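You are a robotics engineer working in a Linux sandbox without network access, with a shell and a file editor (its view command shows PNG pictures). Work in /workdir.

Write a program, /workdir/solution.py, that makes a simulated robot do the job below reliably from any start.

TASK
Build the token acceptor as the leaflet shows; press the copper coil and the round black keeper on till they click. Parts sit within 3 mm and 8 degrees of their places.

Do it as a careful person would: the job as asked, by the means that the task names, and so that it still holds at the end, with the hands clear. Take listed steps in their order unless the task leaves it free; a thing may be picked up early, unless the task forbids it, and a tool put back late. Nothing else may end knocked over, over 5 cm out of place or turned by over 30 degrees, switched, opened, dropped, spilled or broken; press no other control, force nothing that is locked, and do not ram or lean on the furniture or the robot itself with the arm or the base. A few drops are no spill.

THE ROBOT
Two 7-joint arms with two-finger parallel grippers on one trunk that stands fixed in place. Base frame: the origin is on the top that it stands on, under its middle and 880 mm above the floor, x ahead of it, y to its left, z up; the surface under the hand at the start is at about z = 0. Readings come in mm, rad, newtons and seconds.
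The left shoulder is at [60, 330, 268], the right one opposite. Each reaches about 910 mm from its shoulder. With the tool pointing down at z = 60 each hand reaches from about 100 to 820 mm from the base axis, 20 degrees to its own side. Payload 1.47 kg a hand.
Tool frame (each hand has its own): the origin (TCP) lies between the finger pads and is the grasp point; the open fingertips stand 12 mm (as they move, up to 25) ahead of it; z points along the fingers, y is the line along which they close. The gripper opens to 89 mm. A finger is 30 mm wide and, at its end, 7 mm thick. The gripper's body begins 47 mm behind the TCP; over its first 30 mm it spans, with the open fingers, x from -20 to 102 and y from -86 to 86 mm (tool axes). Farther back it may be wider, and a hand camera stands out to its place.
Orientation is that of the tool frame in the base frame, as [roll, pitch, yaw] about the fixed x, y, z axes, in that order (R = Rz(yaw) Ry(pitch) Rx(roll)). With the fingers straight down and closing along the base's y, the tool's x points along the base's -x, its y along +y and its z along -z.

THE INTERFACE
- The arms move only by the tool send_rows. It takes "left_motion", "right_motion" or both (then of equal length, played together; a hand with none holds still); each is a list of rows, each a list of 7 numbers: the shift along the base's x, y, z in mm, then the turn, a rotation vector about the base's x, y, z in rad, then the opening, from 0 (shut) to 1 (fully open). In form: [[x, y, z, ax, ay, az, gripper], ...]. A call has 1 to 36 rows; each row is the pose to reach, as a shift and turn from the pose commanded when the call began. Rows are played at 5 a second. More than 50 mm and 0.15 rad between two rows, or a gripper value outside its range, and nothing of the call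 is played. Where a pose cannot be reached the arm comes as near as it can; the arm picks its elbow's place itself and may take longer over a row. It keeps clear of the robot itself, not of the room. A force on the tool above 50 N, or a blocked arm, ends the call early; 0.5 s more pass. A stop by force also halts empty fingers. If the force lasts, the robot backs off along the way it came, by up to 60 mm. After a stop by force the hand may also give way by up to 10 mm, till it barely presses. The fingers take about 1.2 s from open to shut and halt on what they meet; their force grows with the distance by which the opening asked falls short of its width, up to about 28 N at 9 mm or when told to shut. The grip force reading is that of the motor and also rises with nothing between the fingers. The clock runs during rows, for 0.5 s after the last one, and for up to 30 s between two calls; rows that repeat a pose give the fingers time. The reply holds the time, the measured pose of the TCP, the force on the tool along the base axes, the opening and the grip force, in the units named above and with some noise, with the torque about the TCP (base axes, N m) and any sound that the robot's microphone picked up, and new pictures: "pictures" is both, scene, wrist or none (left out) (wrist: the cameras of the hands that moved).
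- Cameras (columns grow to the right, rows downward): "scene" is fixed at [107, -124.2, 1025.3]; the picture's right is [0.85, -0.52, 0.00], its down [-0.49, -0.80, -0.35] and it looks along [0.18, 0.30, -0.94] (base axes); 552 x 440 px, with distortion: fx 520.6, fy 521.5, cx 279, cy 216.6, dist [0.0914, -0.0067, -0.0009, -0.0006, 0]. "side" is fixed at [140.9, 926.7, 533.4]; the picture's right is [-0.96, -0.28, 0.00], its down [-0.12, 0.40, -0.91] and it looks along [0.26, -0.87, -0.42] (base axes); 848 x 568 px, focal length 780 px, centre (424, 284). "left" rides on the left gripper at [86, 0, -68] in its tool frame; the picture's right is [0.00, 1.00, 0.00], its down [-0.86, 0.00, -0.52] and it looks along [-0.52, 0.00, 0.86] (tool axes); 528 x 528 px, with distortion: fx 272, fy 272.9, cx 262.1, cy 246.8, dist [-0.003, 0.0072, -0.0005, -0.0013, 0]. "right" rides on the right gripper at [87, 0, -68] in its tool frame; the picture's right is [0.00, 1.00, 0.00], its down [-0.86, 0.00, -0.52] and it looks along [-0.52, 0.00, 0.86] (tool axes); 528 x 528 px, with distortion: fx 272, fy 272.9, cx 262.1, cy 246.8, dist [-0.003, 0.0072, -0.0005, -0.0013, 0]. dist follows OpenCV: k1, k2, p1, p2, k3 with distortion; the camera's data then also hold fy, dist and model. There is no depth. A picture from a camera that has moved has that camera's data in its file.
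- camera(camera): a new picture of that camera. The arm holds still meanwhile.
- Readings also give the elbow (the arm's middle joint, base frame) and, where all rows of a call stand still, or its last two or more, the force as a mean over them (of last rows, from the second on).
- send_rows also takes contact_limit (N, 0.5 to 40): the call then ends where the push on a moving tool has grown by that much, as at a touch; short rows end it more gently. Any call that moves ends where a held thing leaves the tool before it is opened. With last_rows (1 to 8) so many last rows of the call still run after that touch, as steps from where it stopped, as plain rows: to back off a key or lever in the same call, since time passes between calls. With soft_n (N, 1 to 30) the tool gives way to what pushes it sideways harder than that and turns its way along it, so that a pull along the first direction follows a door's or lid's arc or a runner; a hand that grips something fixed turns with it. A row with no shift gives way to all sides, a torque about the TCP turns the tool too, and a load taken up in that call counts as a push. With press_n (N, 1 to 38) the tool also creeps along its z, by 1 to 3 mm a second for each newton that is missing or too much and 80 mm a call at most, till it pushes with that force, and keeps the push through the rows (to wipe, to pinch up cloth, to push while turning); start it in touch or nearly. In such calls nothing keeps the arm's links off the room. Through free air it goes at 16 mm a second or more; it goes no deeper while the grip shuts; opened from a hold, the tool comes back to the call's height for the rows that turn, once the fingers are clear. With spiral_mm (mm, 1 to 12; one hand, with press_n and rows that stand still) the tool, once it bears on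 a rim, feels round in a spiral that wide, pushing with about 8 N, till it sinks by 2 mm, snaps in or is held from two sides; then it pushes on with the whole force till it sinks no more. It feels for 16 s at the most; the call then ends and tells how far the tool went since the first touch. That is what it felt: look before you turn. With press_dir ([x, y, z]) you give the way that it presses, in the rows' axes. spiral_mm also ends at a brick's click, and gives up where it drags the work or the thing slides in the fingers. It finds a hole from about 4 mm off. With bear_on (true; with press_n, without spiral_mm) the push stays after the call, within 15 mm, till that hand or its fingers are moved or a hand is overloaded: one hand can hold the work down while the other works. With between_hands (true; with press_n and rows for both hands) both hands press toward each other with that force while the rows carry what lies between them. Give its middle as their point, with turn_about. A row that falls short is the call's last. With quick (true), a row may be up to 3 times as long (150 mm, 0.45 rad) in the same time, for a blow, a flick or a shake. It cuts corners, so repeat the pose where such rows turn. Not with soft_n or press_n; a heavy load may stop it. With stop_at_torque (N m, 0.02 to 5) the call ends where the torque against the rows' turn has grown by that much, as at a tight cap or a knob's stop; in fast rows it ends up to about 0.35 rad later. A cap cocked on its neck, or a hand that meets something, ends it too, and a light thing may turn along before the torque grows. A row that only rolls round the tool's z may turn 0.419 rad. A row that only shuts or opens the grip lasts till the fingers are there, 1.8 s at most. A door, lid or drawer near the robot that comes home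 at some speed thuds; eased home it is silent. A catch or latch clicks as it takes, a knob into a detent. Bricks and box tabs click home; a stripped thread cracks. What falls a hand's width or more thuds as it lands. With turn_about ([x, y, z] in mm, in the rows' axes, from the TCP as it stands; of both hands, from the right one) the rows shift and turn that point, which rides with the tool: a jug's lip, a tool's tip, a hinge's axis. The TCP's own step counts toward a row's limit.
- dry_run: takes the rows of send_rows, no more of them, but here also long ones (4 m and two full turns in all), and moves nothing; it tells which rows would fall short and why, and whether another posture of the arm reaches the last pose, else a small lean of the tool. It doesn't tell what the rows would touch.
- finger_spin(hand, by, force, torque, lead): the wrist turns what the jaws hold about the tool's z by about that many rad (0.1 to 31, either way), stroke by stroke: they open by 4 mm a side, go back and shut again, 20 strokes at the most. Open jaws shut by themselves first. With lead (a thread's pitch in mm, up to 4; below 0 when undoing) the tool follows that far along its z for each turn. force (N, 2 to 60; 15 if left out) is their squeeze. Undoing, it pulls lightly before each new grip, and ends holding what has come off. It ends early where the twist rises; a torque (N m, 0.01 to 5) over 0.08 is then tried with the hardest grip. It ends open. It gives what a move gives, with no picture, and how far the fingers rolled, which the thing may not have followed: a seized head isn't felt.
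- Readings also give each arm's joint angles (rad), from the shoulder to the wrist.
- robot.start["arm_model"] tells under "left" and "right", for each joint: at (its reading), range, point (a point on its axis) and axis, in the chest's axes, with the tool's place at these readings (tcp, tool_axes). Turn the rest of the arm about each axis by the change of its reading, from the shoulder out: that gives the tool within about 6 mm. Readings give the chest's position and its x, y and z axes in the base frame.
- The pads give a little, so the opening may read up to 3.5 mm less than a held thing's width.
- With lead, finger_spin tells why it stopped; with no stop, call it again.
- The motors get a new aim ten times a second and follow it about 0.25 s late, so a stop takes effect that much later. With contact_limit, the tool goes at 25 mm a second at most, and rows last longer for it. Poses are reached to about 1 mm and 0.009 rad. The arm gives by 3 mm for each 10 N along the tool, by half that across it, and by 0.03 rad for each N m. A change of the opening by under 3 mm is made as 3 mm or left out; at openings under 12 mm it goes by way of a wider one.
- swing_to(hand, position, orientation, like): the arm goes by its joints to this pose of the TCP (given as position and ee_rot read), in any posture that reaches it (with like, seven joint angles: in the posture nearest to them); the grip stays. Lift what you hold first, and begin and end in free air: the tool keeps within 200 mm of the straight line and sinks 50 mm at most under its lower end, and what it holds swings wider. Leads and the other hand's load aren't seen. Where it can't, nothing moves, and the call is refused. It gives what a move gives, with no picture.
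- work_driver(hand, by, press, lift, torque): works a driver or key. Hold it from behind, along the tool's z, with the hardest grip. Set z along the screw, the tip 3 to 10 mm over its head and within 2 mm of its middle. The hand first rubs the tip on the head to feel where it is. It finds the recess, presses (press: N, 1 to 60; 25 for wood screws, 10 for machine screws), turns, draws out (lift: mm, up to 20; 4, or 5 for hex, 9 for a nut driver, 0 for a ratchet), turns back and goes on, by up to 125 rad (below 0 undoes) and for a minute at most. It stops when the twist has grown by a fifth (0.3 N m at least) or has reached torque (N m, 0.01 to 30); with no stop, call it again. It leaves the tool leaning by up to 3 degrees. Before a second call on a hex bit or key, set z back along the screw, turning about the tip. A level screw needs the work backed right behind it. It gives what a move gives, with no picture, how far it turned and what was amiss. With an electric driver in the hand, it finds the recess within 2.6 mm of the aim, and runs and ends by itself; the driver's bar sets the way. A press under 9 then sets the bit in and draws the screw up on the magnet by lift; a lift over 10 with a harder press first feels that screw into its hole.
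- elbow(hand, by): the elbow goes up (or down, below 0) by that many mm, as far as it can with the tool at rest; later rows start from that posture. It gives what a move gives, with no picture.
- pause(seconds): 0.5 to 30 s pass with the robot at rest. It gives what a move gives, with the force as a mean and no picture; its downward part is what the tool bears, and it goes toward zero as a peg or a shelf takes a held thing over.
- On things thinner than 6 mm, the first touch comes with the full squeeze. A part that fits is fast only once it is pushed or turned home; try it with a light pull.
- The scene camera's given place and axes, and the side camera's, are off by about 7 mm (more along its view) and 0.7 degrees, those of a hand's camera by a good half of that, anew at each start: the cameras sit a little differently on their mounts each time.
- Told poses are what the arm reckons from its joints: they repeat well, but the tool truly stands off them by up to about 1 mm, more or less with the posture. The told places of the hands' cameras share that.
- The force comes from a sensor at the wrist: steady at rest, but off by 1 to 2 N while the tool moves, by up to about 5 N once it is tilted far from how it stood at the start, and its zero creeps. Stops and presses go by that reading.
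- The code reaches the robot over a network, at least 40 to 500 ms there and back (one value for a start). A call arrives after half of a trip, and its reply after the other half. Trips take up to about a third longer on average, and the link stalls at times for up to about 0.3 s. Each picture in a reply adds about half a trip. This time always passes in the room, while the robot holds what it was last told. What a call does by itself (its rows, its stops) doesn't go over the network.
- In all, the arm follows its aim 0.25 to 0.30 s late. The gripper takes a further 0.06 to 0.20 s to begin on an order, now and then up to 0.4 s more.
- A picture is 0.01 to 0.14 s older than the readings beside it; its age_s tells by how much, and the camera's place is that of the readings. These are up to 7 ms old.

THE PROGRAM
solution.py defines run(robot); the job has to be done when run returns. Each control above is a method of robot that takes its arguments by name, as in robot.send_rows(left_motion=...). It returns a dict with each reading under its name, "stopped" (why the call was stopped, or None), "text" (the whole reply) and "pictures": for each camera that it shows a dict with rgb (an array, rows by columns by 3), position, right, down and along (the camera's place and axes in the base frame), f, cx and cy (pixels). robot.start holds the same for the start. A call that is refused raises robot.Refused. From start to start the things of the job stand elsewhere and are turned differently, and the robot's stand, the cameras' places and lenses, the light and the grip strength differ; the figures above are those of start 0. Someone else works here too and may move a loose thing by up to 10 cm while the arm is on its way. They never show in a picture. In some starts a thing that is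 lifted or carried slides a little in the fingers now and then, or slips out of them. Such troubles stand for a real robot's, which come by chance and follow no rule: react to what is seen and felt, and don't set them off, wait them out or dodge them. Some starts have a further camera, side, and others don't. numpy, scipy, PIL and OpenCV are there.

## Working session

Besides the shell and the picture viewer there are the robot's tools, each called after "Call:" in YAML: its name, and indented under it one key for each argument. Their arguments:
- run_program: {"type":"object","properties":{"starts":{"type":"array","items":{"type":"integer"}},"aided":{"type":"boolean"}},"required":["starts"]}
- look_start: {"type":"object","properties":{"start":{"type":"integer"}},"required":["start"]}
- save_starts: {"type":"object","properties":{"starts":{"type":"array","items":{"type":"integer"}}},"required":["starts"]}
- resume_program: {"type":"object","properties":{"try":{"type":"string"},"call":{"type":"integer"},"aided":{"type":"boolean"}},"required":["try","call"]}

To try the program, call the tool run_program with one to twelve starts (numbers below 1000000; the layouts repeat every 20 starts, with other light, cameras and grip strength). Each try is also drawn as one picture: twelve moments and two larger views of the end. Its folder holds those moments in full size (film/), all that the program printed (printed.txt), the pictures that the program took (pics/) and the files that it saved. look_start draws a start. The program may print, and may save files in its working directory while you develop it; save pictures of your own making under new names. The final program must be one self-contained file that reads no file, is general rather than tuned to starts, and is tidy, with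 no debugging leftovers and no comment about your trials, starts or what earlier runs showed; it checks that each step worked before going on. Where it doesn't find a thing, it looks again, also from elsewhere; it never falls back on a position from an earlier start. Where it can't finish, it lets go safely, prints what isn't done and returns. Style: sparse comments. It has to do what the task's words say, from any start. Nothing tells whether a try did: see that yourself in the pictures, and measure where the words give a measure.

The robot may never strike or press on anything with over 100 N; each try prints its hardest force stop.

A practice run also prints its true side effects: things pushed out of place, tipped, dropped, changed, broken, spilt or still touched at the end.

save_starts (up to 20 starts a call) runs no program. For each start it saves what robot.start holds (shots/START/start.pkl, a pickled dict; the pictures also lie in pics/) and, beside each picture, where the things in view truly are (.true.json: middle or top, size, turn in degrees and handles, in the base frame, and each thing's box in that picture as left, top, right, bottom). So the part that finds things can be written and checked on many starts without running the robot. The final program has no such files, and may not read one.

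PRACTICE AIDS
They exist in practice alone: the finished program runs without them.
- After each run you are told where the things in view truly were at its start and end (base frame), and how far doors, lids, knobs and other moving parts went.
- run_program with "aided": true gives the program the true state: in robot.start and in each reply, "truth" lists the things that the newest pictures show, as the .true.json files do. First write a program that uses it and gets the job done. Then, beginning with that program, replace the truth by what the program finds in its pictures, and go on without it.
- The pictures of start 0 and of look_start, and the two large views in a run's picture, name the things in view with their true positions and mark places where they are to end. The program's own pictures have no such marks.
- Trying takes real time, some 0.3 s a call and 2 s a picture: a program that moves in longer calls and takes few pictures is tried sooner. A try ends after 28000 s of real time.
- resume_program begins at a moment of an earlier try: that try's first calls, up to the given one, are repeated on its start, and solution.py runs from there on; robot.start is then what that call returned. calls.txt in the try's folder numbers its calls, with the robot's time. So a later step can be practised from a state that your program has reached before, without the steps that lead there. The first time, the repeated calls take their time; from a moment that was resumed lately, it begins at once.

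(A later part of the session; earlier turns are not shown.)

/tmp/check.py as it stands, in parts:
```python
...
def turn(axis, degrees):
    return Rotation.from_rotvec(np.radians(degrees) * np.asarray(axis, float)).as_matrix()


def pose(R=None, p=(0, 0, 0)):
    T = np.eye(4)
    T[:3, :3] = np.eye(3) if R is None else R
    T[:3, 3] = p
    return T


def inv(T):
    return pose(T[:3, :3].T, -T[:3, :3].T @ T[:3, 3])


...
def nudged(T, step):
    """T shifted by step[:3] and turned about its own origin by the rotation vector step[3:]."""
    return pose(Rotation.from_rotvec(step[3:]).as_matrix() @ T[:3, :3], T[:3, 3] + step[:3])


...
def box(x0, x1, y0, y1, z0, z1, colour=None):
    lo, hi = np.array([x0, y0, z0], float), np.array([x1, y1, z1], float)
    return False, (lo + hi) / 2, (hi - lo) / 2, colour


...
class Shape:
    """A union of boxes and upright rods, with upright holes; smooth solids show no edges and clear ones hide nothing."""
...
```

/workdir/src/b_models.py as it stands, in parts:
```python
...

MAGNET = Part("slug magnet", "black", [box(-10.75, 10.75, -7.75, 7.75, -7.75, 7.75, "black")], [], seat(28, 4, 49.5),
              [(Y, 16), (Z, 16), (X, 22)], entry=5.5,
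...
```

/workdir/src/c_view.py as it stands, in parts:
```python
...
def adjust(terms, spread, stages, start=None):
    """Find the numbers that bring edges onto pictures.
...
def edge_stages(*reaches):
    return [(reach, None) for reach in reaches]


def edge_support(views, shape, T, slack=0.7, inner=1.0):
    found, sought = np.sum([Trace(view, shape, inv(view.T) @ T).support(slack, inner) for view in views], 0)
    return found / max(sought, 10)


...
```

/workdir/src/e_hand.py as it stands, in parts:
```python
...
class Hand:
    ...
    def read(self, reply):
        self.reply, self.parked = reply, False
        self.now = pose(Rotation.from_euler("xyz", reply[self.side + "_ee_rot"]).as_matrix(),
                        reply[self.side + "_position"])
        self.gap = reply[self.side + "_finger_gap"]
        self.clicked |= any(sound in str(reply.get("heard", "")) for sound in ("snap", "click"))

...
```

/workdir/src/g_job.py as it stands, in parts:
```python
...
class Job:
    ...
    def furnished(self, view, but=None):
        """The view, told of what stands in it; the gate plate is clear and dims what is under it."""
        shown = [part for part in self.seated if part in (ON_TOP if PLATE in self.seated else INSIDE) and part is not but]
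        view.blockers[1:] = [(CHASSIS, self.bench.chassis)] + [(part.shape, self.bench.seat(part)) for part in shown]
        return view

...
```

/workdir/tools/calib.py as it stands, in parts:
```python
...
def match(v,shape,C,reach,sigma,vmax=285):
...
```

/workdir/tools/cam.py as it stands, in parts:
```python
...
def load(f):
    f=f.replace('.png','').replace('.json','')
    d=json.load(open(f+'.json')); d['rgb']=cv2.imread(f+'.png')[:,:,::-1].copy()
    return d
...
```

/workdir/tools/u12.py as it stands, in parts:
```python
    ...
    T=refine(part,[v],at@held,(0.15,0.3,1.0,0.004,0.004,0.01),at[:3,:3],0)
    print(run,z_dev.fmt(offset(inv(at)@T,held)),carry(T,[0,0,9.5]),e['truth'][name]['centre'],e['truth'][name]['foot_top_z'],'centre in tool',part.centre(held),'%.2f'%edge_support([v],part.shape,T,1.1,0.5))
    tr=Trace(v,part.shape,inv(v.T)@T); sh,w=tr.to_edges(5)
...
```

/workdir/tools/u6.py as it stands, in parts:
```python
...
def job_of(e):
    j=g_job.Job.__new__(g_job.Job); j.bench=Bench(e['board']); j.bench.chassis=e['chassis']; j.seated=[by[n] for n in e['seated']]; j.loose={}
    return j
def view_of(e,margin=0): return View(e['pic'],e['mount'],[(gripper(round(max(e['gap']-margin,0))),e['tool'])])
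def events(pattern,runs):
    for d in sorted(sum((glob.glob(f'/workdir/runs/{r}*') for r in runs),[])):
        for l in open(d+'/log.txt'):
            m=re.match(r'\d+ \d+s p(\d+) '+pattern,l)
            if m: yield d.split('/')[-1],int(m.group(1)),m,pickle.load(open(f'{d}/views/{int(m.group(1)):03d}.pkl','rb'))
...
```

View /workdir/out/m745.png

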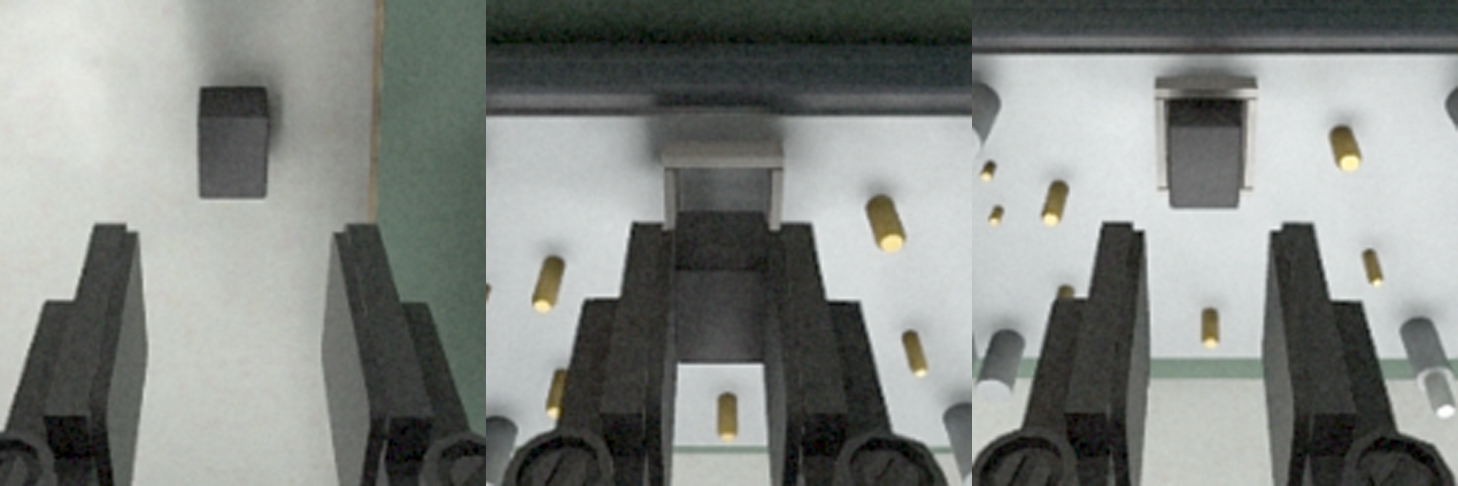

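```bash
cd /workdir/tools && export OMP_NUM_THREADS=1 OPENBLAS_NUM_THREADS=1 && cat > u17.py <<'E'
from u6 import *
# the magnet's own dimensions from the inspections, and grip readings, by its true tilt
from scipy.optimize import minimize
for d in sorted(glob.glob('/workdir/runs/01[6-9]_*')+glob.glob('/workdir/runs/025_*')):
    L=open(d+'/log.txt').read().splitlines()
    for i,l in enumerate(L):
        m=re.match(r'\d+ \d+s p(\d+) plan slug magnet (\w+) [\d.]+ (\w+) (\d+)',l)
        if not m: continue
        n=int(m.group(1)); g=[x for x in L[i:i+5] if ' grip ' in x]
        e,e0,e1=[pickle.load(open(f'{d}/views/{k:03d}.pkl','rb')) for k in (n,n-1,n+1)]
        tr=e['truth']['slug magnet']; T=e1['loose']['slug magnet']
        if abs(T[2,0])>0.5 or not g: continue
        j=job_of(e); vs=[j.furnished(view_of(x)) for x in (e,e0,e1)]
        if abs(T[2,1])>0.7: T=T@pose(turn(X,90))
        best=None
        for w in (7.4,7.6,7.8,8.0,8.2):
          for h in (7.4,7.6,7.8,8.0,8.2):
            sh=Shape([box(-10.85,10.85,-w,w,-h,h,'black')]); s=0
            for v in vs:
                x=adjust([(v,sh,lambda x,b=inv(v.T):b@nudged(T,x))],(1,1,0.5,0.003,0.003,0.02),edge_stages(2,1.5))
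                s+=edge_support([v],sh,nudged(T,x),0.4)
            if best is None or s>best[0]: best=s,2*w,2*h
        print(d[-11:],'tilt',tr.get('tilt'),tr['size'],tr['foot_top_z'],'grip',g[0].split()[-2:],'wide %.1f high %.1f'%best[1:],flush=True)
E
timeout 550 python u17.py; grep -h -A12 '"slug magnet"' ../shots/5/pics/*scene.true.json | tr -d ' \n' | cut -c1-400
```

```text
/016_start0 tilt 0 [16.0, 22.0, 16.0] [0.0, 16.0] grip ['0.00', '22'] wide 15.2 high 15.6
/016_start0 tilt 0 [16.0, 22.0, 16.0] [0.0, 16.0] grip ['22.10', '22'] wide 15.2 high 15.6
/016_start2 tilt 0 [16.0, 22.0, 16.0] [12.0, 28.0] grip ['16.00', '16'] wide 15.6 high 15.2
/016_start7 tilt 0 [16.0, 22.0, 16.0] [0.0, 16.0] grip ['16.00', '16'] wide 15.6 high 15.6
/016_start9 tilt 0 [16.0, 22.0, 16.0] [0.0, 16.0] grip ['22.00', '22'] wide 15.6 high 14.8
/017_start1 tilt 0 [16.0, 22.0, 16.0] [0.0, 16.0] grip ['22.10', '22'] wide 15.6 high 15.2
/017_start3 tilt 0 [16.0, 22.0, 16.0] [0.0, 16.0] grip ['16.00', '16'] wide 15.6 high 14.8
/017_start4 tilt 0 [16.0, 22.0, 16.0] [12.0, 28.0] grip ['22.00', '22'] wide 15.2 high 16.0
/017_start5 tilt 90 [16.0, 22.0, 16.0] [0.0, 16.0] grip ['22.00', '22'] wide 15.2 high 15.6
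/017_start6 tilt 0 [16.0, 22.0, 16.0] [12.0, 28.0] grip ['21.90', '22'] wide 15.2 high 15.6
/017_start8 tilt 180 [16.0, 22.0, 16.0] [0.0, 16.0] grip ['16.10', '16'] wide 15.6 high 15.2
/018_start1 tilt 0 [16.0, 22.0, 16.0] [0.0, 16.0] grip ['16.10', '16'] wide 16.0 high 15.2
018_start10 tilt 0 [16.0, 22.0, 16.0] [0.0, 16.0] grip ['0.00', '16'] wide 15.6 high 14.8
018_start10 tilt 0 [16.0, 22.0, 16.0] [0.0, 16.0] grip ['16.00', '16'] wide 15.6 high 15.2
018_start12 tilt 90 [16.0, 22.0, 16.0] [0.0, 16.0] grip ['22.00', '22'] wide 15.6 high 15.2
018_start13 tilt 90 [16.0, 22.0, 16.0] [0.0, 16.0] grip ['16.10', '16'] wide 15.6 high 15.2
/018_start5 tilt 90 [16.0, 22.0, 16.0] [0.0, 16.0] grip ['22.00', '22'] wide 15.2 high 15.6
/018_start6 tilt 0 [16.0, 22.0, 16.0] [12.0, 28.0] grip ['21.90', '22'] wide 15.6 high 16.0
019_start15 tilt 0 [16.0, 22.0, 16.0] [12.0, 28.0] grip ['16.00', '16'] wide 15.6 high 15.6
019_start16 tilt 0 [16.0, 22.0, 16.0] [12.0, 28.0] grip ['22.00', '22'] wide 15.2 high 16.0
019_start16 tilt 0 [16.0, 22.0, 16.0] [47.0, 63.0] grip ['15.90', '16'] wide 15.6 high 15.2
019_start17 tilt 0 [16.0, 22.0, 16.0] [0.0, 16.0] grip ['22.00', '22'] wide 15.2 high 15.2
019_start18 tilt 0 [16.0, 22.0, 16.0] [12.0, 28.0] grip ['22.10', '22'] wide 15.2 high 15.6
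019_start18 tilt 0 [16.0, 22.0, 16.0] [41.0, 57.0] grip ['16.10', '16'] wide 15.6 high 14.8
025_start20 tilt 0 [16.0, 22.0, 16.0] [0.0, 16.0] grip ['21.80', '22'] wide 15.2 high 15.6
025_start20 tilt 0 [16.0, 22.0, 16.0] [12.0, 28.0] grip ['21.80', '22'] wide 15.6 high 15.6
025_start22 tilt 0 [16.0, 22.0, 16.0] [12.0, 28.0] grip ['15.90', '16'] wide 15.6 high 15.2
025_start22 tilt 90 [16.0, 22.0, 16.0] [41.0, 57.0] grip ['15.90', '16'] wide 15.2 high 14.8
025_start24 tilt 0 [16.0, 22.0, 16.0] [12.0, 28.0] grip ['22.10', '22'] wide 15.2 high 16.0
025_start24 tilt 0 [16.0, 22.0, 16.0] [12.0, 28.0] grip ['16.10', '16'] wide 15.2 high 16.0
025_start27 tilt 0 [16.0, 22.0, 16.0] [0.0, 16.0] grip ['16.00', '16'] wide 15.6 high 15.6
025_start27 tilt 0 [16.0, 22.0, 16.0] [41.0, 57.0] grip ['16.00', '16'] wide 15.6 high 14.8
{"time_s":0.0,"things":[{"name":"tokenrail","centre":[157.0,-256.0,16.0],"size":[62.0,12.0,12.0],"yaw":-9.0,"tilt":18,"foot_top_z":[0.0,31.0],"box":[369,240,382,269]},{"name":"slugmagnet","centre":[150.0,-165.0,8.0],"size":[16.0,22.0,16.0],"yaw":62.0,"tilt":90,"foot_top_z":[0.0,16.0],"box":[327,249,340,261]},{"name":"weighingrocker","centre":[423.0,23.0,19.0],"size":[40.0,20.0,14.0],"yaw":-14.0,"t
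```

```bash
cd /workdir && cmp solution.py snaps/final_v2.py && echo same
```

```text
same
```

Call:
run_program:
  starts: [866,987,1108,1229,1350,1471]

```text
start 866: the program ran to its end; ended at 750 s after 349 calls; force stops 0; side effects: none; picture: runs/027_start866/film.png
truly, at the start (base frame, mm): token rail middle [147.0, 69.0, 13.0], turned -133.0 degrees; slug magnet middle [146.0, -154.0, 11.0], turned 80.0 degrees; weighing rocker middle [260.0, 189.0, 19.0], turned 11.0 degrees; credit switch middle [344.0, -182.0, 12.0], turned -89.0 degrees; gate plate middle [412.0, -70.0, 22.0], turned -94.0 degrees; return lever middle [436.0, 165.0, 18.0], turned 159.0 degrees; lockout coil middle [342.0, 234.0, 8.0], turned -157.0 degrees; lever keeper middle [266.0, -192.0, 8.0], turned -113.0 degrees; token acceptor chassis middle [255.0, 22.0, 49.0], turned -90.0 degrees; token acceptor work board middle [320.0, 20.0, 6.0], turned -90.0 degrees; token counter weighing pan middle [570.0, -170.0, 85.0], slid to 0.0 (shut -2.0, open 24.0); counter zero key middle [492.0, -188.0, 33.0], slid to -0.0 (shut 0.0, open 3.0); token acceptor leaflet middle [591.0, 178.0, 133.0], turned -89.0 degrees; token counter switch middle [485.0, -223.0, 29.0], turned to -0.0 degrees (shut 0.0, open 40.0); sealer time dial middle [526.0, 530.0, 27.0], turned to 0.0 degrees (shut 0.0, open 180.0)
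truly, at the end (base frame, mm): token rail middle [229.0, 42.0, 47.0], turned 78.0 degrees; slug magnet middle [283.0, 24.0, 49.0], turned 90.0 degrees; weighing rocker middle [264.0, 62.0, 48.0], turned -90.0 degrees; credit switch middle [245.0, -14.0, 47.0], turned -90.0 degrees; gate plate middle [255.0, 21.0, 69.0], turned -90.0 degrees; return lever middle [255.0, -47.0, 69.0], turned -90.0 degrees; lockout coil middle [282.0, -8.0, 49.0], turned 53.0 degrees; lever keeper middle [291.0, -36.0, 82.0], turned -143.0 degrees; wash card middle [230.0, -530.0, 1.0], turned -175.0 degrees; wash card middle [360.0, -520.0, 1.0], turned -98.0 degrees; ticket printer switch middle [460.0, -512.0, 78.0], turned to 40.0 degrees (shut 0.0, open 40.0); print key middle [502.0, -470.0, 98.0], slid to -0.0 (shut 0.0, open 3.0); sealer time dial middle [526.0, 530.0, 27.0], turned to 0.0 degrees (shut 0.0, open 180.0); ticket printer lid middle [577.0, -470.0, 101.0], turned to -0.0 degrees (shut 0.0, open 100.0); token counter switch middle [485.0, -223.0, 29.0], turned to -0.0 degrees (shut 0.0, open 40.0); laundry scale middle [440.0, -780.0, 47.0], turned -90.0 degrees
truly, parts that move: token counter weighing pan slides from -2 (shut) to 24 (open) mm: 0 at the start, 0 to 0 on the way, 0 at the end; counter zero key slides from 0 (shut) to 3 (open) mm: -0 at the start, -0 to -0 on the way, -0 at the end; token counter switch turns from 0 (shut) to 40 (open) degrees: -0 at the start, -0 to -0 on the way, -0 at the end; sealer time dial turns from 0 (shut) to 180 (open) degrees: 0 at the start, 0 to 0 on the way, 0 at the end; sealer arm turns from 0 (shut) to 20 (open) degrees: -0 at the start, -0 to -0 on the way, -0 at the end; ticket printer switch turns from 0 (shut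) to 40 (open) degrees: 40 at the start, 40 to 40 on the way, 40 at the end; print key slides from 0 (shut) to 3 (open) mm: -0 at the start, -0 to -0 on the way, -0 at the end; ticket printer lid turns from 0 (shut) to 100 (open) degrees: -0 at the start, -0 to -0 on the way, -0 at the end
The token acceptor is built.

start 987: the program ran to its end; ended at 550 s after 248 calls; force stops 0; side effects: none; picture: runs/027_start987/film.png
truly, at the start (base frame, mm): token rail middle [152.0, 125.0, 14.0], turned -141.0 degrees; slug magnet middle [145.0, -196.0, 8.0], turned 150.0 degrees; weighing rocker middle [332.0, 233.0, 7.0], turned 40.0 degrees; credit switch middle [414.0, -189.0, 8.0], turned 59.0 degrees; gate plate middle [412.0, -70.0, 22.0], turned -94.0 degrees; return lever middle [398.0, 157.0, 18.0], turned -175.0 degrees; lockout coil middle [259.0, 209.0, 20.0], turned -106.0 degrees; lever keeper middle [465.0, 120.0, 20.0], turned 78.0 degrees; token acceptor chassis middle [255.0, 22.0, 49.0], turned -90.0 degrees; token acceptor work board middle [320.0, 20.0, 6.0], turned -90.0 degrees; counter zero key middle [492.0, -188.0, 33.0], slid to -0.0 (shut 0.0, open 3.0); token counter weighing pan middle [570.0, -170.0, 85.0], slid to 0.0 (shut -2.0, open 24.0); token counter switch middle [485.0, -223.0, 29.0], turned to -0.0 degrees (shut 0.0, open 40.0); token acceptor leaflet middle [594.0, 191.0, 133.0], turned -89.0 degrees; sealer time dial middle [526.0, 530.0, 27.0], turned to -0.0 degrees (shut 0.0, open 180.0)
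truly, at the end (base frame, mm): token rail middle [229.0, 42.0, 47.0], turned 78.0 degrees; slug magnet middle [283.0, 24.0, 49.0], turned 90.0 degrees; weighing rocker middle [264.0, 62.0, 48.0], turned -90.0 degrees; credit switch middle [245.0, -14.0, 47.0], turned -91.0 degrees; gate plate middle [255.0, 20.0, 69.0], turned -90.0 degrees; return lever middle [254.0, -47.0, 69.0], turned -90.0 degrees; lockout coil middle [282.0, -8.0, 49.0], turned -135.0 degrees; lever keeper middle [291.0, -36.0, 82.0], turned 82.0 degrees; wash card middle [230.0, -530.0, 1.0], turned -175.0 degrees; wash card middle [360.0, -520.0, 1.0], turned -98.0 degrees; ticket printer switch middle [460.0, -512.0, 78.0], turned to 40.0 degrees (shut 0.0, open 40.0); print key middle [502.0, -470.0, 98.0], slid to -0.0 (shut 0.0, open 3.0); sealer time dial middle [526.0, 530.0, 27.0], turned to -0.0 degrees (shut 0.0, open 180.0); ticket printer lid middle [577.0, -470.0, 101.0], turned to -0.0 degrees (shut 0.0, open 100.0); token counter switch middle [485.0, -223.0, 29.0], turned to -0.0 degrees (shut 0.0, open 40.0); laundry scale middle [440.0, -780.0, 47.0], turned -90.0 degrees
truly, parts that move: counter zero key slides from 0 (shut) to 3 (open) mm: -0 at the start, -0 to -0 on the way, -0 at the end; token counter weighing pan slides from -2 (shut) to 24 (open) mm: 0 at the start, 0 to 0 on the way, 0 at the end; token counter switch turns from 0 (shut) to 40 (open) degrees: -0 at the start, -0 to -0 on the way, -0 at the end; sealer time dial turns from 0 (shut) to 180 (open) degrees: -0 at the start, -0 to -0 on the way, -0 at the end; sealer arm turns from 0 (shut) to 20 (open) degrees: -0 at the start, -0 to -0 on the way, -0 at the end; ticket printer switch turns from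 0 (shut) to 40 (open) degrees: 40 at the start, 40 to 40 on the way, 40 at the end; print key slides from 0 (shut) to 3 (open) mm: -0 at the start, -0 to -0 on the way, -0 at the end; ticket printer lid turns from 0 (shut) to 100 (open) degrees: -0 at the start, -0 to -0 on the way, -0 at the end
The token acceptor is built.

start 1108: the program ran to its end; ended at 471 s after 224 calls; force stops 0; side effects: none; picture: runs/027_start1108/film.png
truly, at the start (base frame, mm): token rail middle [140.0, -154.0, 6.0], turned -52.0 degrees; slug magnet middle [155.0, -234.0, 11.0], turned 91.0 degrees; weighing rocker middle [303.0, 89.0, 19.0], turned 44.0 degrees; credit switch middle [298.0, -265.0, 18.0], turned -168.0 degrees; gate plate middle [401.0, -105.0, 22.0], turned -11.0 degrees; return lever middle [414.0, 34.0, 18.0], turned -132.0 degrees; lockout coil middle [370.0, 103.0, 20.0], turned 82.0 degrees; lever keeper middle [315.0, -195.0, 20.0], turned -119.0 degrees; token acceptor chassis middle [255.0, -78.0, 49.0], turned -90.0 degrees; token acceptor work board middle [320.0, -80.0, 6.0], turned -90.0 degrees; order card middle [445.0, -60.0, 541.0], turned -180.0 degrees; sponge middle [460.0, -179.0, 556.0]; token acceptor leaflet middle [601.0, 123.0, 133.0], turned -90.0 degrees; counter zero key middle [492.0, -288.0, 33.0], slid to -0.0 (shut 0.0, open 3.0); bag of socks middle [550.0, 113.0, 549.0]; token counter switch middle [485.0, -323.0, 29.0], turned to -0.0 degrees (shut 0.0, open 40.0)
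truly, at the end (base frame, mm): token rail middle [229.0, -58.0, 47.0], turned -102.0 degrees; slug magnet middle [283.0, -76.0, 49.0], turned 90.0 degrees; weighing rocker middle [264.0, -38.0, 48.0], turned -90.0 degrees; credit switch middle [245.0, -114.0, 47.0], turned -90.0 degrees; gate plate middle [255.0, -80.0, 69.0], turned -90.0 degrees; return lever middle [254.0, -147.0, 69.0], turned -90.0 degrees; lockout coil middle [282.0, -108.0, 49.0], turned 51.0 degrees; lever keeper middle [291.0, -136.0, 82.0], turned -59.0 degrees; weighing tray middle [230.0, 620.0, 6.0], turned -90.0 degrees; wash card middle [230.0, -630.0, 1.0], turned -175.0 degrees; wash card middle [360.0, -620.0, 1.0], turned -98.0 degrees; ticket printer switch middle [460.0, -612.0, 78.0], turned to 40.0 degrees (shut 0.0, open 40.0); print key middle [502.0, -570.0, 98.0], slid to -0.0 (shut 0.0, open 3.0); sealer time dial middle [526.0, 430.0, 27.0], turned to 0.0 degrees (shut 0.0, open 180.0); token counter switch middle [485.0, -323.0, 29.0], turned to -0.0 degrees (shut 0.0, open 40.0); counter zero key middle [492.0, -288.0, 33.0], slid to -0.0 (shut 0.0, open 3.0)
truly, parts that move: counter zero key slides from 0 (shut) to 3 (open) mm: -0 at the start, -0 to -0 on the way, -0 at the end; token counter switch turns from 0 (shut) to 40 (open) degrees: -0 at the start, -0 to -0 on the way, -0 at the end; token counter weighing pan slides from -2 (shut) to 24 (open) mm: 0 at the start, 0 to 0 on the way, 0 at the end; sealer time dial turns from 0 (shut) to 180 (open) degrees: 0 at the start, 0 to 0 on the way, 0 at the end; sealer arm turns from 0 (shut) to 20 (open) degrees: -0 at the start, -0 to -0 on the way, -0 at the end; ticket printer switch turns from 0 (shut) to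 40 (open) degrees: 40 at the start, 40 to 40 on the way, 40 at the end; print key slides from 0 (shut) to 3 (open) mm: -0 at the start, -0 to -0 on the way, -0 at the end
The token acceptor is built.

start 1229: the program ran to its end; ended at 558 s after 239 calls; force stops 0; side effects: none; picture: runs/027_start1229/film.png
truly, at the start (base frame, mm): token rail middle [167.0, 161.0, 18.0], turned 66.0 degrees; slug magnet middle [211.0, -200.0, 8.0], turned -67.0 degrees; weighing rocker middle [347.0, 105.0, 19.0], turned 102.0 degrees; credit switch middle [450.0, -26.0, 18.0], turned -162.0 degrees; gate plate middle [414.0, -136.0, 22.0], turned 109.0 degrees; return lever middle [440.0, 131.0, 18.0], turned 146.0 degrees; lockout coil middle [408.0, 234.0, 10.0], turned -127.0 degrees; lever keeper middle [380.0, -36.0, 20.0], turned 104.0 degrees; token acceptor chassis middle [255.0, 22.0, 49.0], turned -90.0 degrees; token acceptor work board middle [320.0, 20.0, 6.0], turned -90.0 degrees; token counter weighing pan middle [570.0, -170.0, 85.0], slid to 0.0 (shut -2.0, open 24.0); counter zero key middle [492.0, -188.0, 33.0], slid to -0.0 (shut 0.0, open 3.0); token counter switch middle [485.0, -223.0, 29.0], turned to -0.0 degrees (shut 0.0, open 40.0); token acceptor leaflet middle [597.0, 201.0, 133.0], turned -90.0 degrees
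truly, at the end (base frame, mm): token rail middle [229.0, 42.0, 47.0], turned 78.0 degrees; slug magnet middle [283.0, 25.0, 49.0], turned -90.0 degrees; weighing rocker middle [264.0, 62.0, 48.0], turned -90.0 degrees; credit switch middle [245.0, -14.0, 47.0], turned -90.0 degrees; gate plate middle [255.0, 20.0, 69.0], turned -90.0 degrees; return lever middle [255.0, -47.0, 69.0], turned -90.0 degrees; lockout coil middle [282.0, -8.0, 49.0], turned 82.0 degrees; lever keeper middle [291.0, -36.0, 82.0], turned 104.0 degrees; wash card middle [230.0, -530.0, 1.0], turned -175.0 degrees; wash card middle [360.0, -520.0, 1.0], turned -98.0 degrees; ticket printer switch middle [460.0, -512.0, 78.0], turned to 40.0 degrees (shut 0.0, open 40.0); print key middle [502.0, -470.0, 98.0], slid to -0.0 (shut 0.0, open 3.0); sealer time dial middle [526.0, 530.0, 27.0], turned to 0.0 degrees (shut 0.0, open 180.0); ticket printer lid middle [577.0, -470.0, 101.0], turned to -0.0 degrees (shut 0.0, open 100.0); token counter switch middle [485.0, -223.0, 29.0], turned to -0.0 degrees (shut 0.0, open 40.0); laundry scale middle [440.0, -780.0, 47.0], turned -90.0 degrees
truly, parts that move: token counter weighing pan slides from -2 (shut) to 24 (open) mm: 0 at the start, 0 to 0 on the way, 0 at the end; counter zero key slides from 0 (shut) to 3 (open) mm: -0 at the start, -0 to -0 on the way, -0 at the end; token counter switch turns from 0 (shut) to 40 (open) degrees: -0 at the start, -0 to -0 on the way, -0 at the end; sealer time dial turns from 0 (shut) to 180 (open) degrees: 0 at the start, 0 to 0 on the way, 0 at the end; sealer arm turns from 0 (shut) to 20 (open) degrees: -0 at the start, -0 to -0 on the way, -0 at the end; ticket printer switch turns from 0 (shut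) to 40 (open) degrees: 40 at the start, 40 to 40 on the way, 40 at the end; print key slides from 0 (shut) to 3 (open) mm: -0 at the start, -0 to -0 on the way, -0 at the end; ticket printer lid turns from 0 (shut) to 100 (open) degrees: -0 at the start, -0 to -0 on the way, -0 at the end
The token acceptor is built.

start 1350: the program ran to its end; ended at 624 s after 275 calls; force stops 0; side effects: none; picture: runs/027_start1350/film.png
truly, at the start (base frame, mm): token rail middle [183.0, 281.0, 13.0], turned 125.0 degrees; slug magnet middle [209.0, -153.0, 8.0], turned 138.0 degrees; weighing rocker middle [342.0, 86.0, 19.0], turned 81.0 degrees; credit switch middle [328.0, -129.0, 14.0], turned 115.0 degrees; gate plate middle [412.0, -20.0, 22.0], turned -94.0 degrees; return lever middle [432.0, 114.0, 18.0], turned 79.0 degrees; lockout coil middle [298.0, 286.0, 8.0], turned -17.0 degrees; lever keeper middle [373.0, -136.0, 8.0], turned -171.0 degrees; order card middle [445.0, 90.0, 541.0], turned -180.0 degrees; sponge middle [454.0, -45.0, 556.0]; bag of socks middle [550.0, 263.0, 549.0]; token acceptor chassis middle [255.0, 72.0, 49.0], turned -90.0 degrees; face towel middle [542.0, 508.0, 543.0], its own corners [[399.0, 656.0, 543.0], [392.0, 385.0, 543.0], [668.0, 370.0, 543.0], [675.0, 641.0, 543.0]], 100% lying open; token acceptor work board middle [320.0, 70.0, 6.0], turned -90.0 degrees; peg tray middle [600.0, 115.0, 555.0], turned -90.0 degrees; token counter weighing pan middle [570.0, -120.0, 85.0], slid to 0.0 (shut -2.0, open 24.0)
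truly, at the end (base frame, mm): token rail middle [229.0, 92.0, 47.0], turned 78.0 degrees; slug magnet middle [283.0, 74.0, 49.0], turned 90.0 degrees; weighing rocker middle [265.0, 112.0, 48.0], turned -89.0 degrees; credit switch middle [245.0, 36.0, 47.0], turned -90.0 degrees; gate plate middle [255.0, 70.0, 69.0], turned -90.0 degrees; return lever middle [255.0, 2.0, 69.0], turned -90.0 degrees; lockout coil middle [282.0, 42.0, 49.0], turned -173.0 degrees; lever keeper middle [291.0, 14.0, 82.0], turned 160.0 degrees; wash card middle [230.0, -480.0, 1.0], turned -175.0 degrees; wash card middle [360.0, -470.0, 1.0], turned -98.0 degrees; ticket printer switch middle [460.0, -462.0, 78.0], turned to 40.0 degrees (shut 0.0, open 40.0); print key middle [502.0, -420.0, 98.0], slid to -0.0 (shut 0.0, open 3.0); sealer time dial middle [526.0, 580.0, 27.0], turned to 0.0 degrees (shut 0.0, open 180.0); ticket printer lid middle [577.0, -420.0, 101.0], turned to -0.0 degrees (shut 0.0, open 100.0); laundry scale middle [440.0, -730.0, 47.0], turned -90.0 degrees; weighing tray middle [230.0, 770.0, 6.0], turned -90.0 degrees
truly, parts that move: token counter weighing pan slides from -2 (shut) to 24 (open) mm: 0 at the start, 0 to 0 on the way, 0 at the end; counter zero key slides from 0 (shut) to 3 (open) mm: -0 at the start, -0 to -0 on the way, -0 at the end; sealer time dial turns from 0 (shut) to 180 (open) degrees: 0 at the start, 0 to 0 on the way, 0 at the end; token counter switch turns from 0 (shut) to 40 (open) degrees: -0 at the start, -0 to -0 on the way, -0 at the end; ticket printer switch turns from 0 (shut) to 40 (open) degrees: 40 at the start, 40 to 40 on the way, 40 at the end; print key slides from 0 (shut) to 3 (open) mm: -0 at the start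, -0 to -0 on the way, -0 at the end; ticket printer lid turns from 0 (shut) to 100 (open) degrees: -0 at the start, -0 to -0 on the way, -0 at the end
The token acceptor is built.

start 1471: the program ran to its end; ended at 487 s after 227 calls; force stops 0; side effects: none; picture: runs/027_start1471/film.png
truly, at the start (base frame, mm): token rail middle [167.0, -257.0, 18.0], turned 54.0 degrees; slug magnet middle [219.0, -260.0, 20.0], turned 141.0 degrees; weighing rocker middle [407.0, 93.0, 19.0], turned 177.0 degrees; credit switch middle [456.0, -130.0, 18.0], turned 24.0 degrees; gate plate middle [408.0, -250.0, 22.0], turned -106.0 degrees; return lever middle [273.0, 90.0, 18.0], turned -132.0 degrees; lockout coil middle [361.0, 145.0, 8.0], turned 118.0 degrees; lever keeper middle [363.0, -117.0, 20.0], turned 6.0 degrees; sponge middle [455.0, -152.0, 556.0]; order card middle [445.0, -60.0, 541.0], turned -180.0 degrees; ink pad middle [605.0, -185.0, 548.0], turned -90.0 degrees; folded tea towel middle [535.0, -349.0, 565.0], turned -92.0 degrees; token acceptor chassis middle [255.0, -78.0, 49.0], turned -90.0 degrees; bag of socks middle [550.0, 113.0, 549.0]; token acceptor work board middle [320.0, -80.0, 6.0], turned -90.0 degrees; token acceptor leaflet middle [595.0, 100.0, 133.0], turned -89.0 degrees
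truly, at the end (base frame, mm): token rail middle [229.0, -58.0, 47.0], turned 78.0 degrees; slug magnet middle [283.0, -76.0, 49.0], turned 90.0 degrees; weighing rocker middle [265.0, -38.0, 48.0], turned -88.0 degrees; credit switch middle [245.0, -114.0, 47.0], turned -90.0 degrees; gate plate middle [255.0, -80.0, 69.0], turned -90.0 degrees; return lever middle [254.0, -147.0, 69.0], turned -90.0 degrees; lockout coil middle [282.0, -108.0, 49.0], turned 88.0 degrees; lever keeper middle [291.0, -136.0, 82.0], turned 37.0 degrees; weighing tray middle [230.0, 620.0, 6.0], turned -90.0 degrees; wash card middle [230.0, -630.0, 1.0], turned -175.0 degrees; wash card middle [360.0, -620.0, 1.0], turned -98.0 degrees; ticket printer lid middle [577.0, -570.0, 101.0], turned to -0.0 degrees (shut 0.0, open 100.0); sealer arm middle [580.0, 619.0, 148.0], turned to -0.0 degrees (shut 0.0, open 20.0); token counter weighing pan middle [570.0, -270.0, 85.0], slid to 0.0 (shut -2.0, open 24.0); token acceptor chassis middle [255.0, -78.0, 49.0], turned -90.0 degrees; token acceptor work board middle [320.0, -80.0, 6.0], turned -90.0 degrees
truly, parts that move: sealer time dial turns from 0 (shut) to 180 (open) degrees: 0 at the start, 0 to 0 on the way, 0 at the end; sealer arm turns from 0 (shut) to 20 (open) degrees: -0 at the start, -0 to -0 on the way, -0 at the end; counter zero key slides from 0 (shut) to 3 (open) mm: -0 at the start, -0 to -0 on the way, -0 at the end; token counter switch turns from 0 (shut) to 40 (open) degrees: -0 at the start, -0 to -0 on the way, -0 at the end; token counter weighing pan slides from -2 (shut) to 24 (open) mm: 0 at the start, 0 to 0 on the way, 0 at the end; ticket printer switch turns from 0 (shut) to 40 (open) degrees: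 40 at the start, 40 to 40 on the way, 40 at the end; print key slides from 0 (shut) to 3 (open) mm: -0 at the start, -0 to -0 on the way, -0 at the end; ticket printer lid turns from 0 (shut) to 100 (open) degrees: -0 at the start, -0 to -0 on the way, -0 at the end
The token acceptor is built.
```

```bash
cd /workdir && python - <<'E'
import glob,re
code={'send_rows':'r','swing_to':'S','camera':'C','dry_run':' D'}
for d in sorted(glob.glob('runs/02[67]_*')):
    c=[l.split() for l in open(d+'/calls.txt')]; s=''.join(code[x[3]] for x in c)
    print(d[5:], 'plans',s.count('D'),'pics',s.count('C'))
    if '866' in d: print(s)
E
cat runs/027_start866/pics/$(ls runs/027_start866/pics | grep json | sed -n 20p) | cut -c1-600; ls runs/027_start866 runs/027_start866/film | tr '\n' ' '
```

```text
026_start140 plans 9 pics 56
026_start261 plans 8 pics 58
026_start382 plans 10 pics 63
026_start503 plans 8 pics 58
026_start624 plans 9 pics 58
026_start745 plans 10 pics 68
027_start1108 plans 9 pics 59
027_start1229 plans 10 pics 63
027_start1350 plans 11 pics 73
027_start1471 plans 9 pics 65
027_start866 plans 19 pics 96
rSrSSCSCSCrCrCSSCSCSCrCrCSrCrC DrrCrrrrrrrrCrC DrCrrrrCrrrrCrSSrCrC DrrCrrSSrCrCrSCSCSCrCSrCrC DrCrrSSrCrC DrCrrSSrCrC DrCrrSSrCrC DrCrrSSrCrC DrCrrSSrCrC DrCrrSSrCrC DrCrrSSrCrC DrCrrSSrCrC DrCrrrrrrrrCrC DrCrrrrCrrrrrrCrSrCrC DrrCrrrrCrrrrCrSrCrC DrrCrrrrCrrrrCrrrrrrrSSrCrC DrrCrrrCrrrrCCCCCCrSCrC DrCrrrCrrrrCrSSrCrC DrCrrrrCrCrrrrrrCrSSrCrC DrrCrrrCrrrrCrrrrrrCrS
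027_start987 plans 11 pics 67
{"position": [389.2, -89.0, 163.1], "right": [0.2754, -0.9614, 0.0017], "down": [-0.8262, -0.2358, 0.5115], "along": [-0.4913, -0.1423, -0.8593], "f": 272.0, "cx": 262.1, "cy": 246.8, "fy": 272.9, "dist": [-0.003, 0.0072, -0.0005, -0.0013, 0], "model": "radial", "age_s": 0.026}
runs/027_start866: calls.txt film film.png pics printed.txt solution.py  runs/027_start866/film: 00_0s.png 01_24s.png 02_63s.png 03_103s.png 04_132s.png 05_171s.png 06_221s.png 07_280s.png 08_352s.png 09_490s.png 10_610s.png 11_750s.png 
```

```bash
cd /workdir && cmp solution.py snaps/final_v2.py && echo same && ls runs | tail -20 && wc -l src/*.py && ls runs/027_start866 && ls runs/027_start866/pics | wc -l
```

```text
same
021_start18
022_start16
023_start17
024_start15
025_start20
025_start22
025_start24
025_start27
026_start140
026_start261
026_start382
026_start503
026_start624
026_start745
027_start1108
027_start1229
027_start1350
027_start1471
027_start866
027_start987
  196 src/a_geom.py
  118 src/b_models.py
  306 src/c_view.py
  238 src/d_find.py
  196 src/e_hand.py
  235 src/f_plan.py
  398 src/g_job.py
   66 src/z_dev.py
 1753 total
calls.txt
film
film.png
pics
printed.txt
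solution.py
200
```

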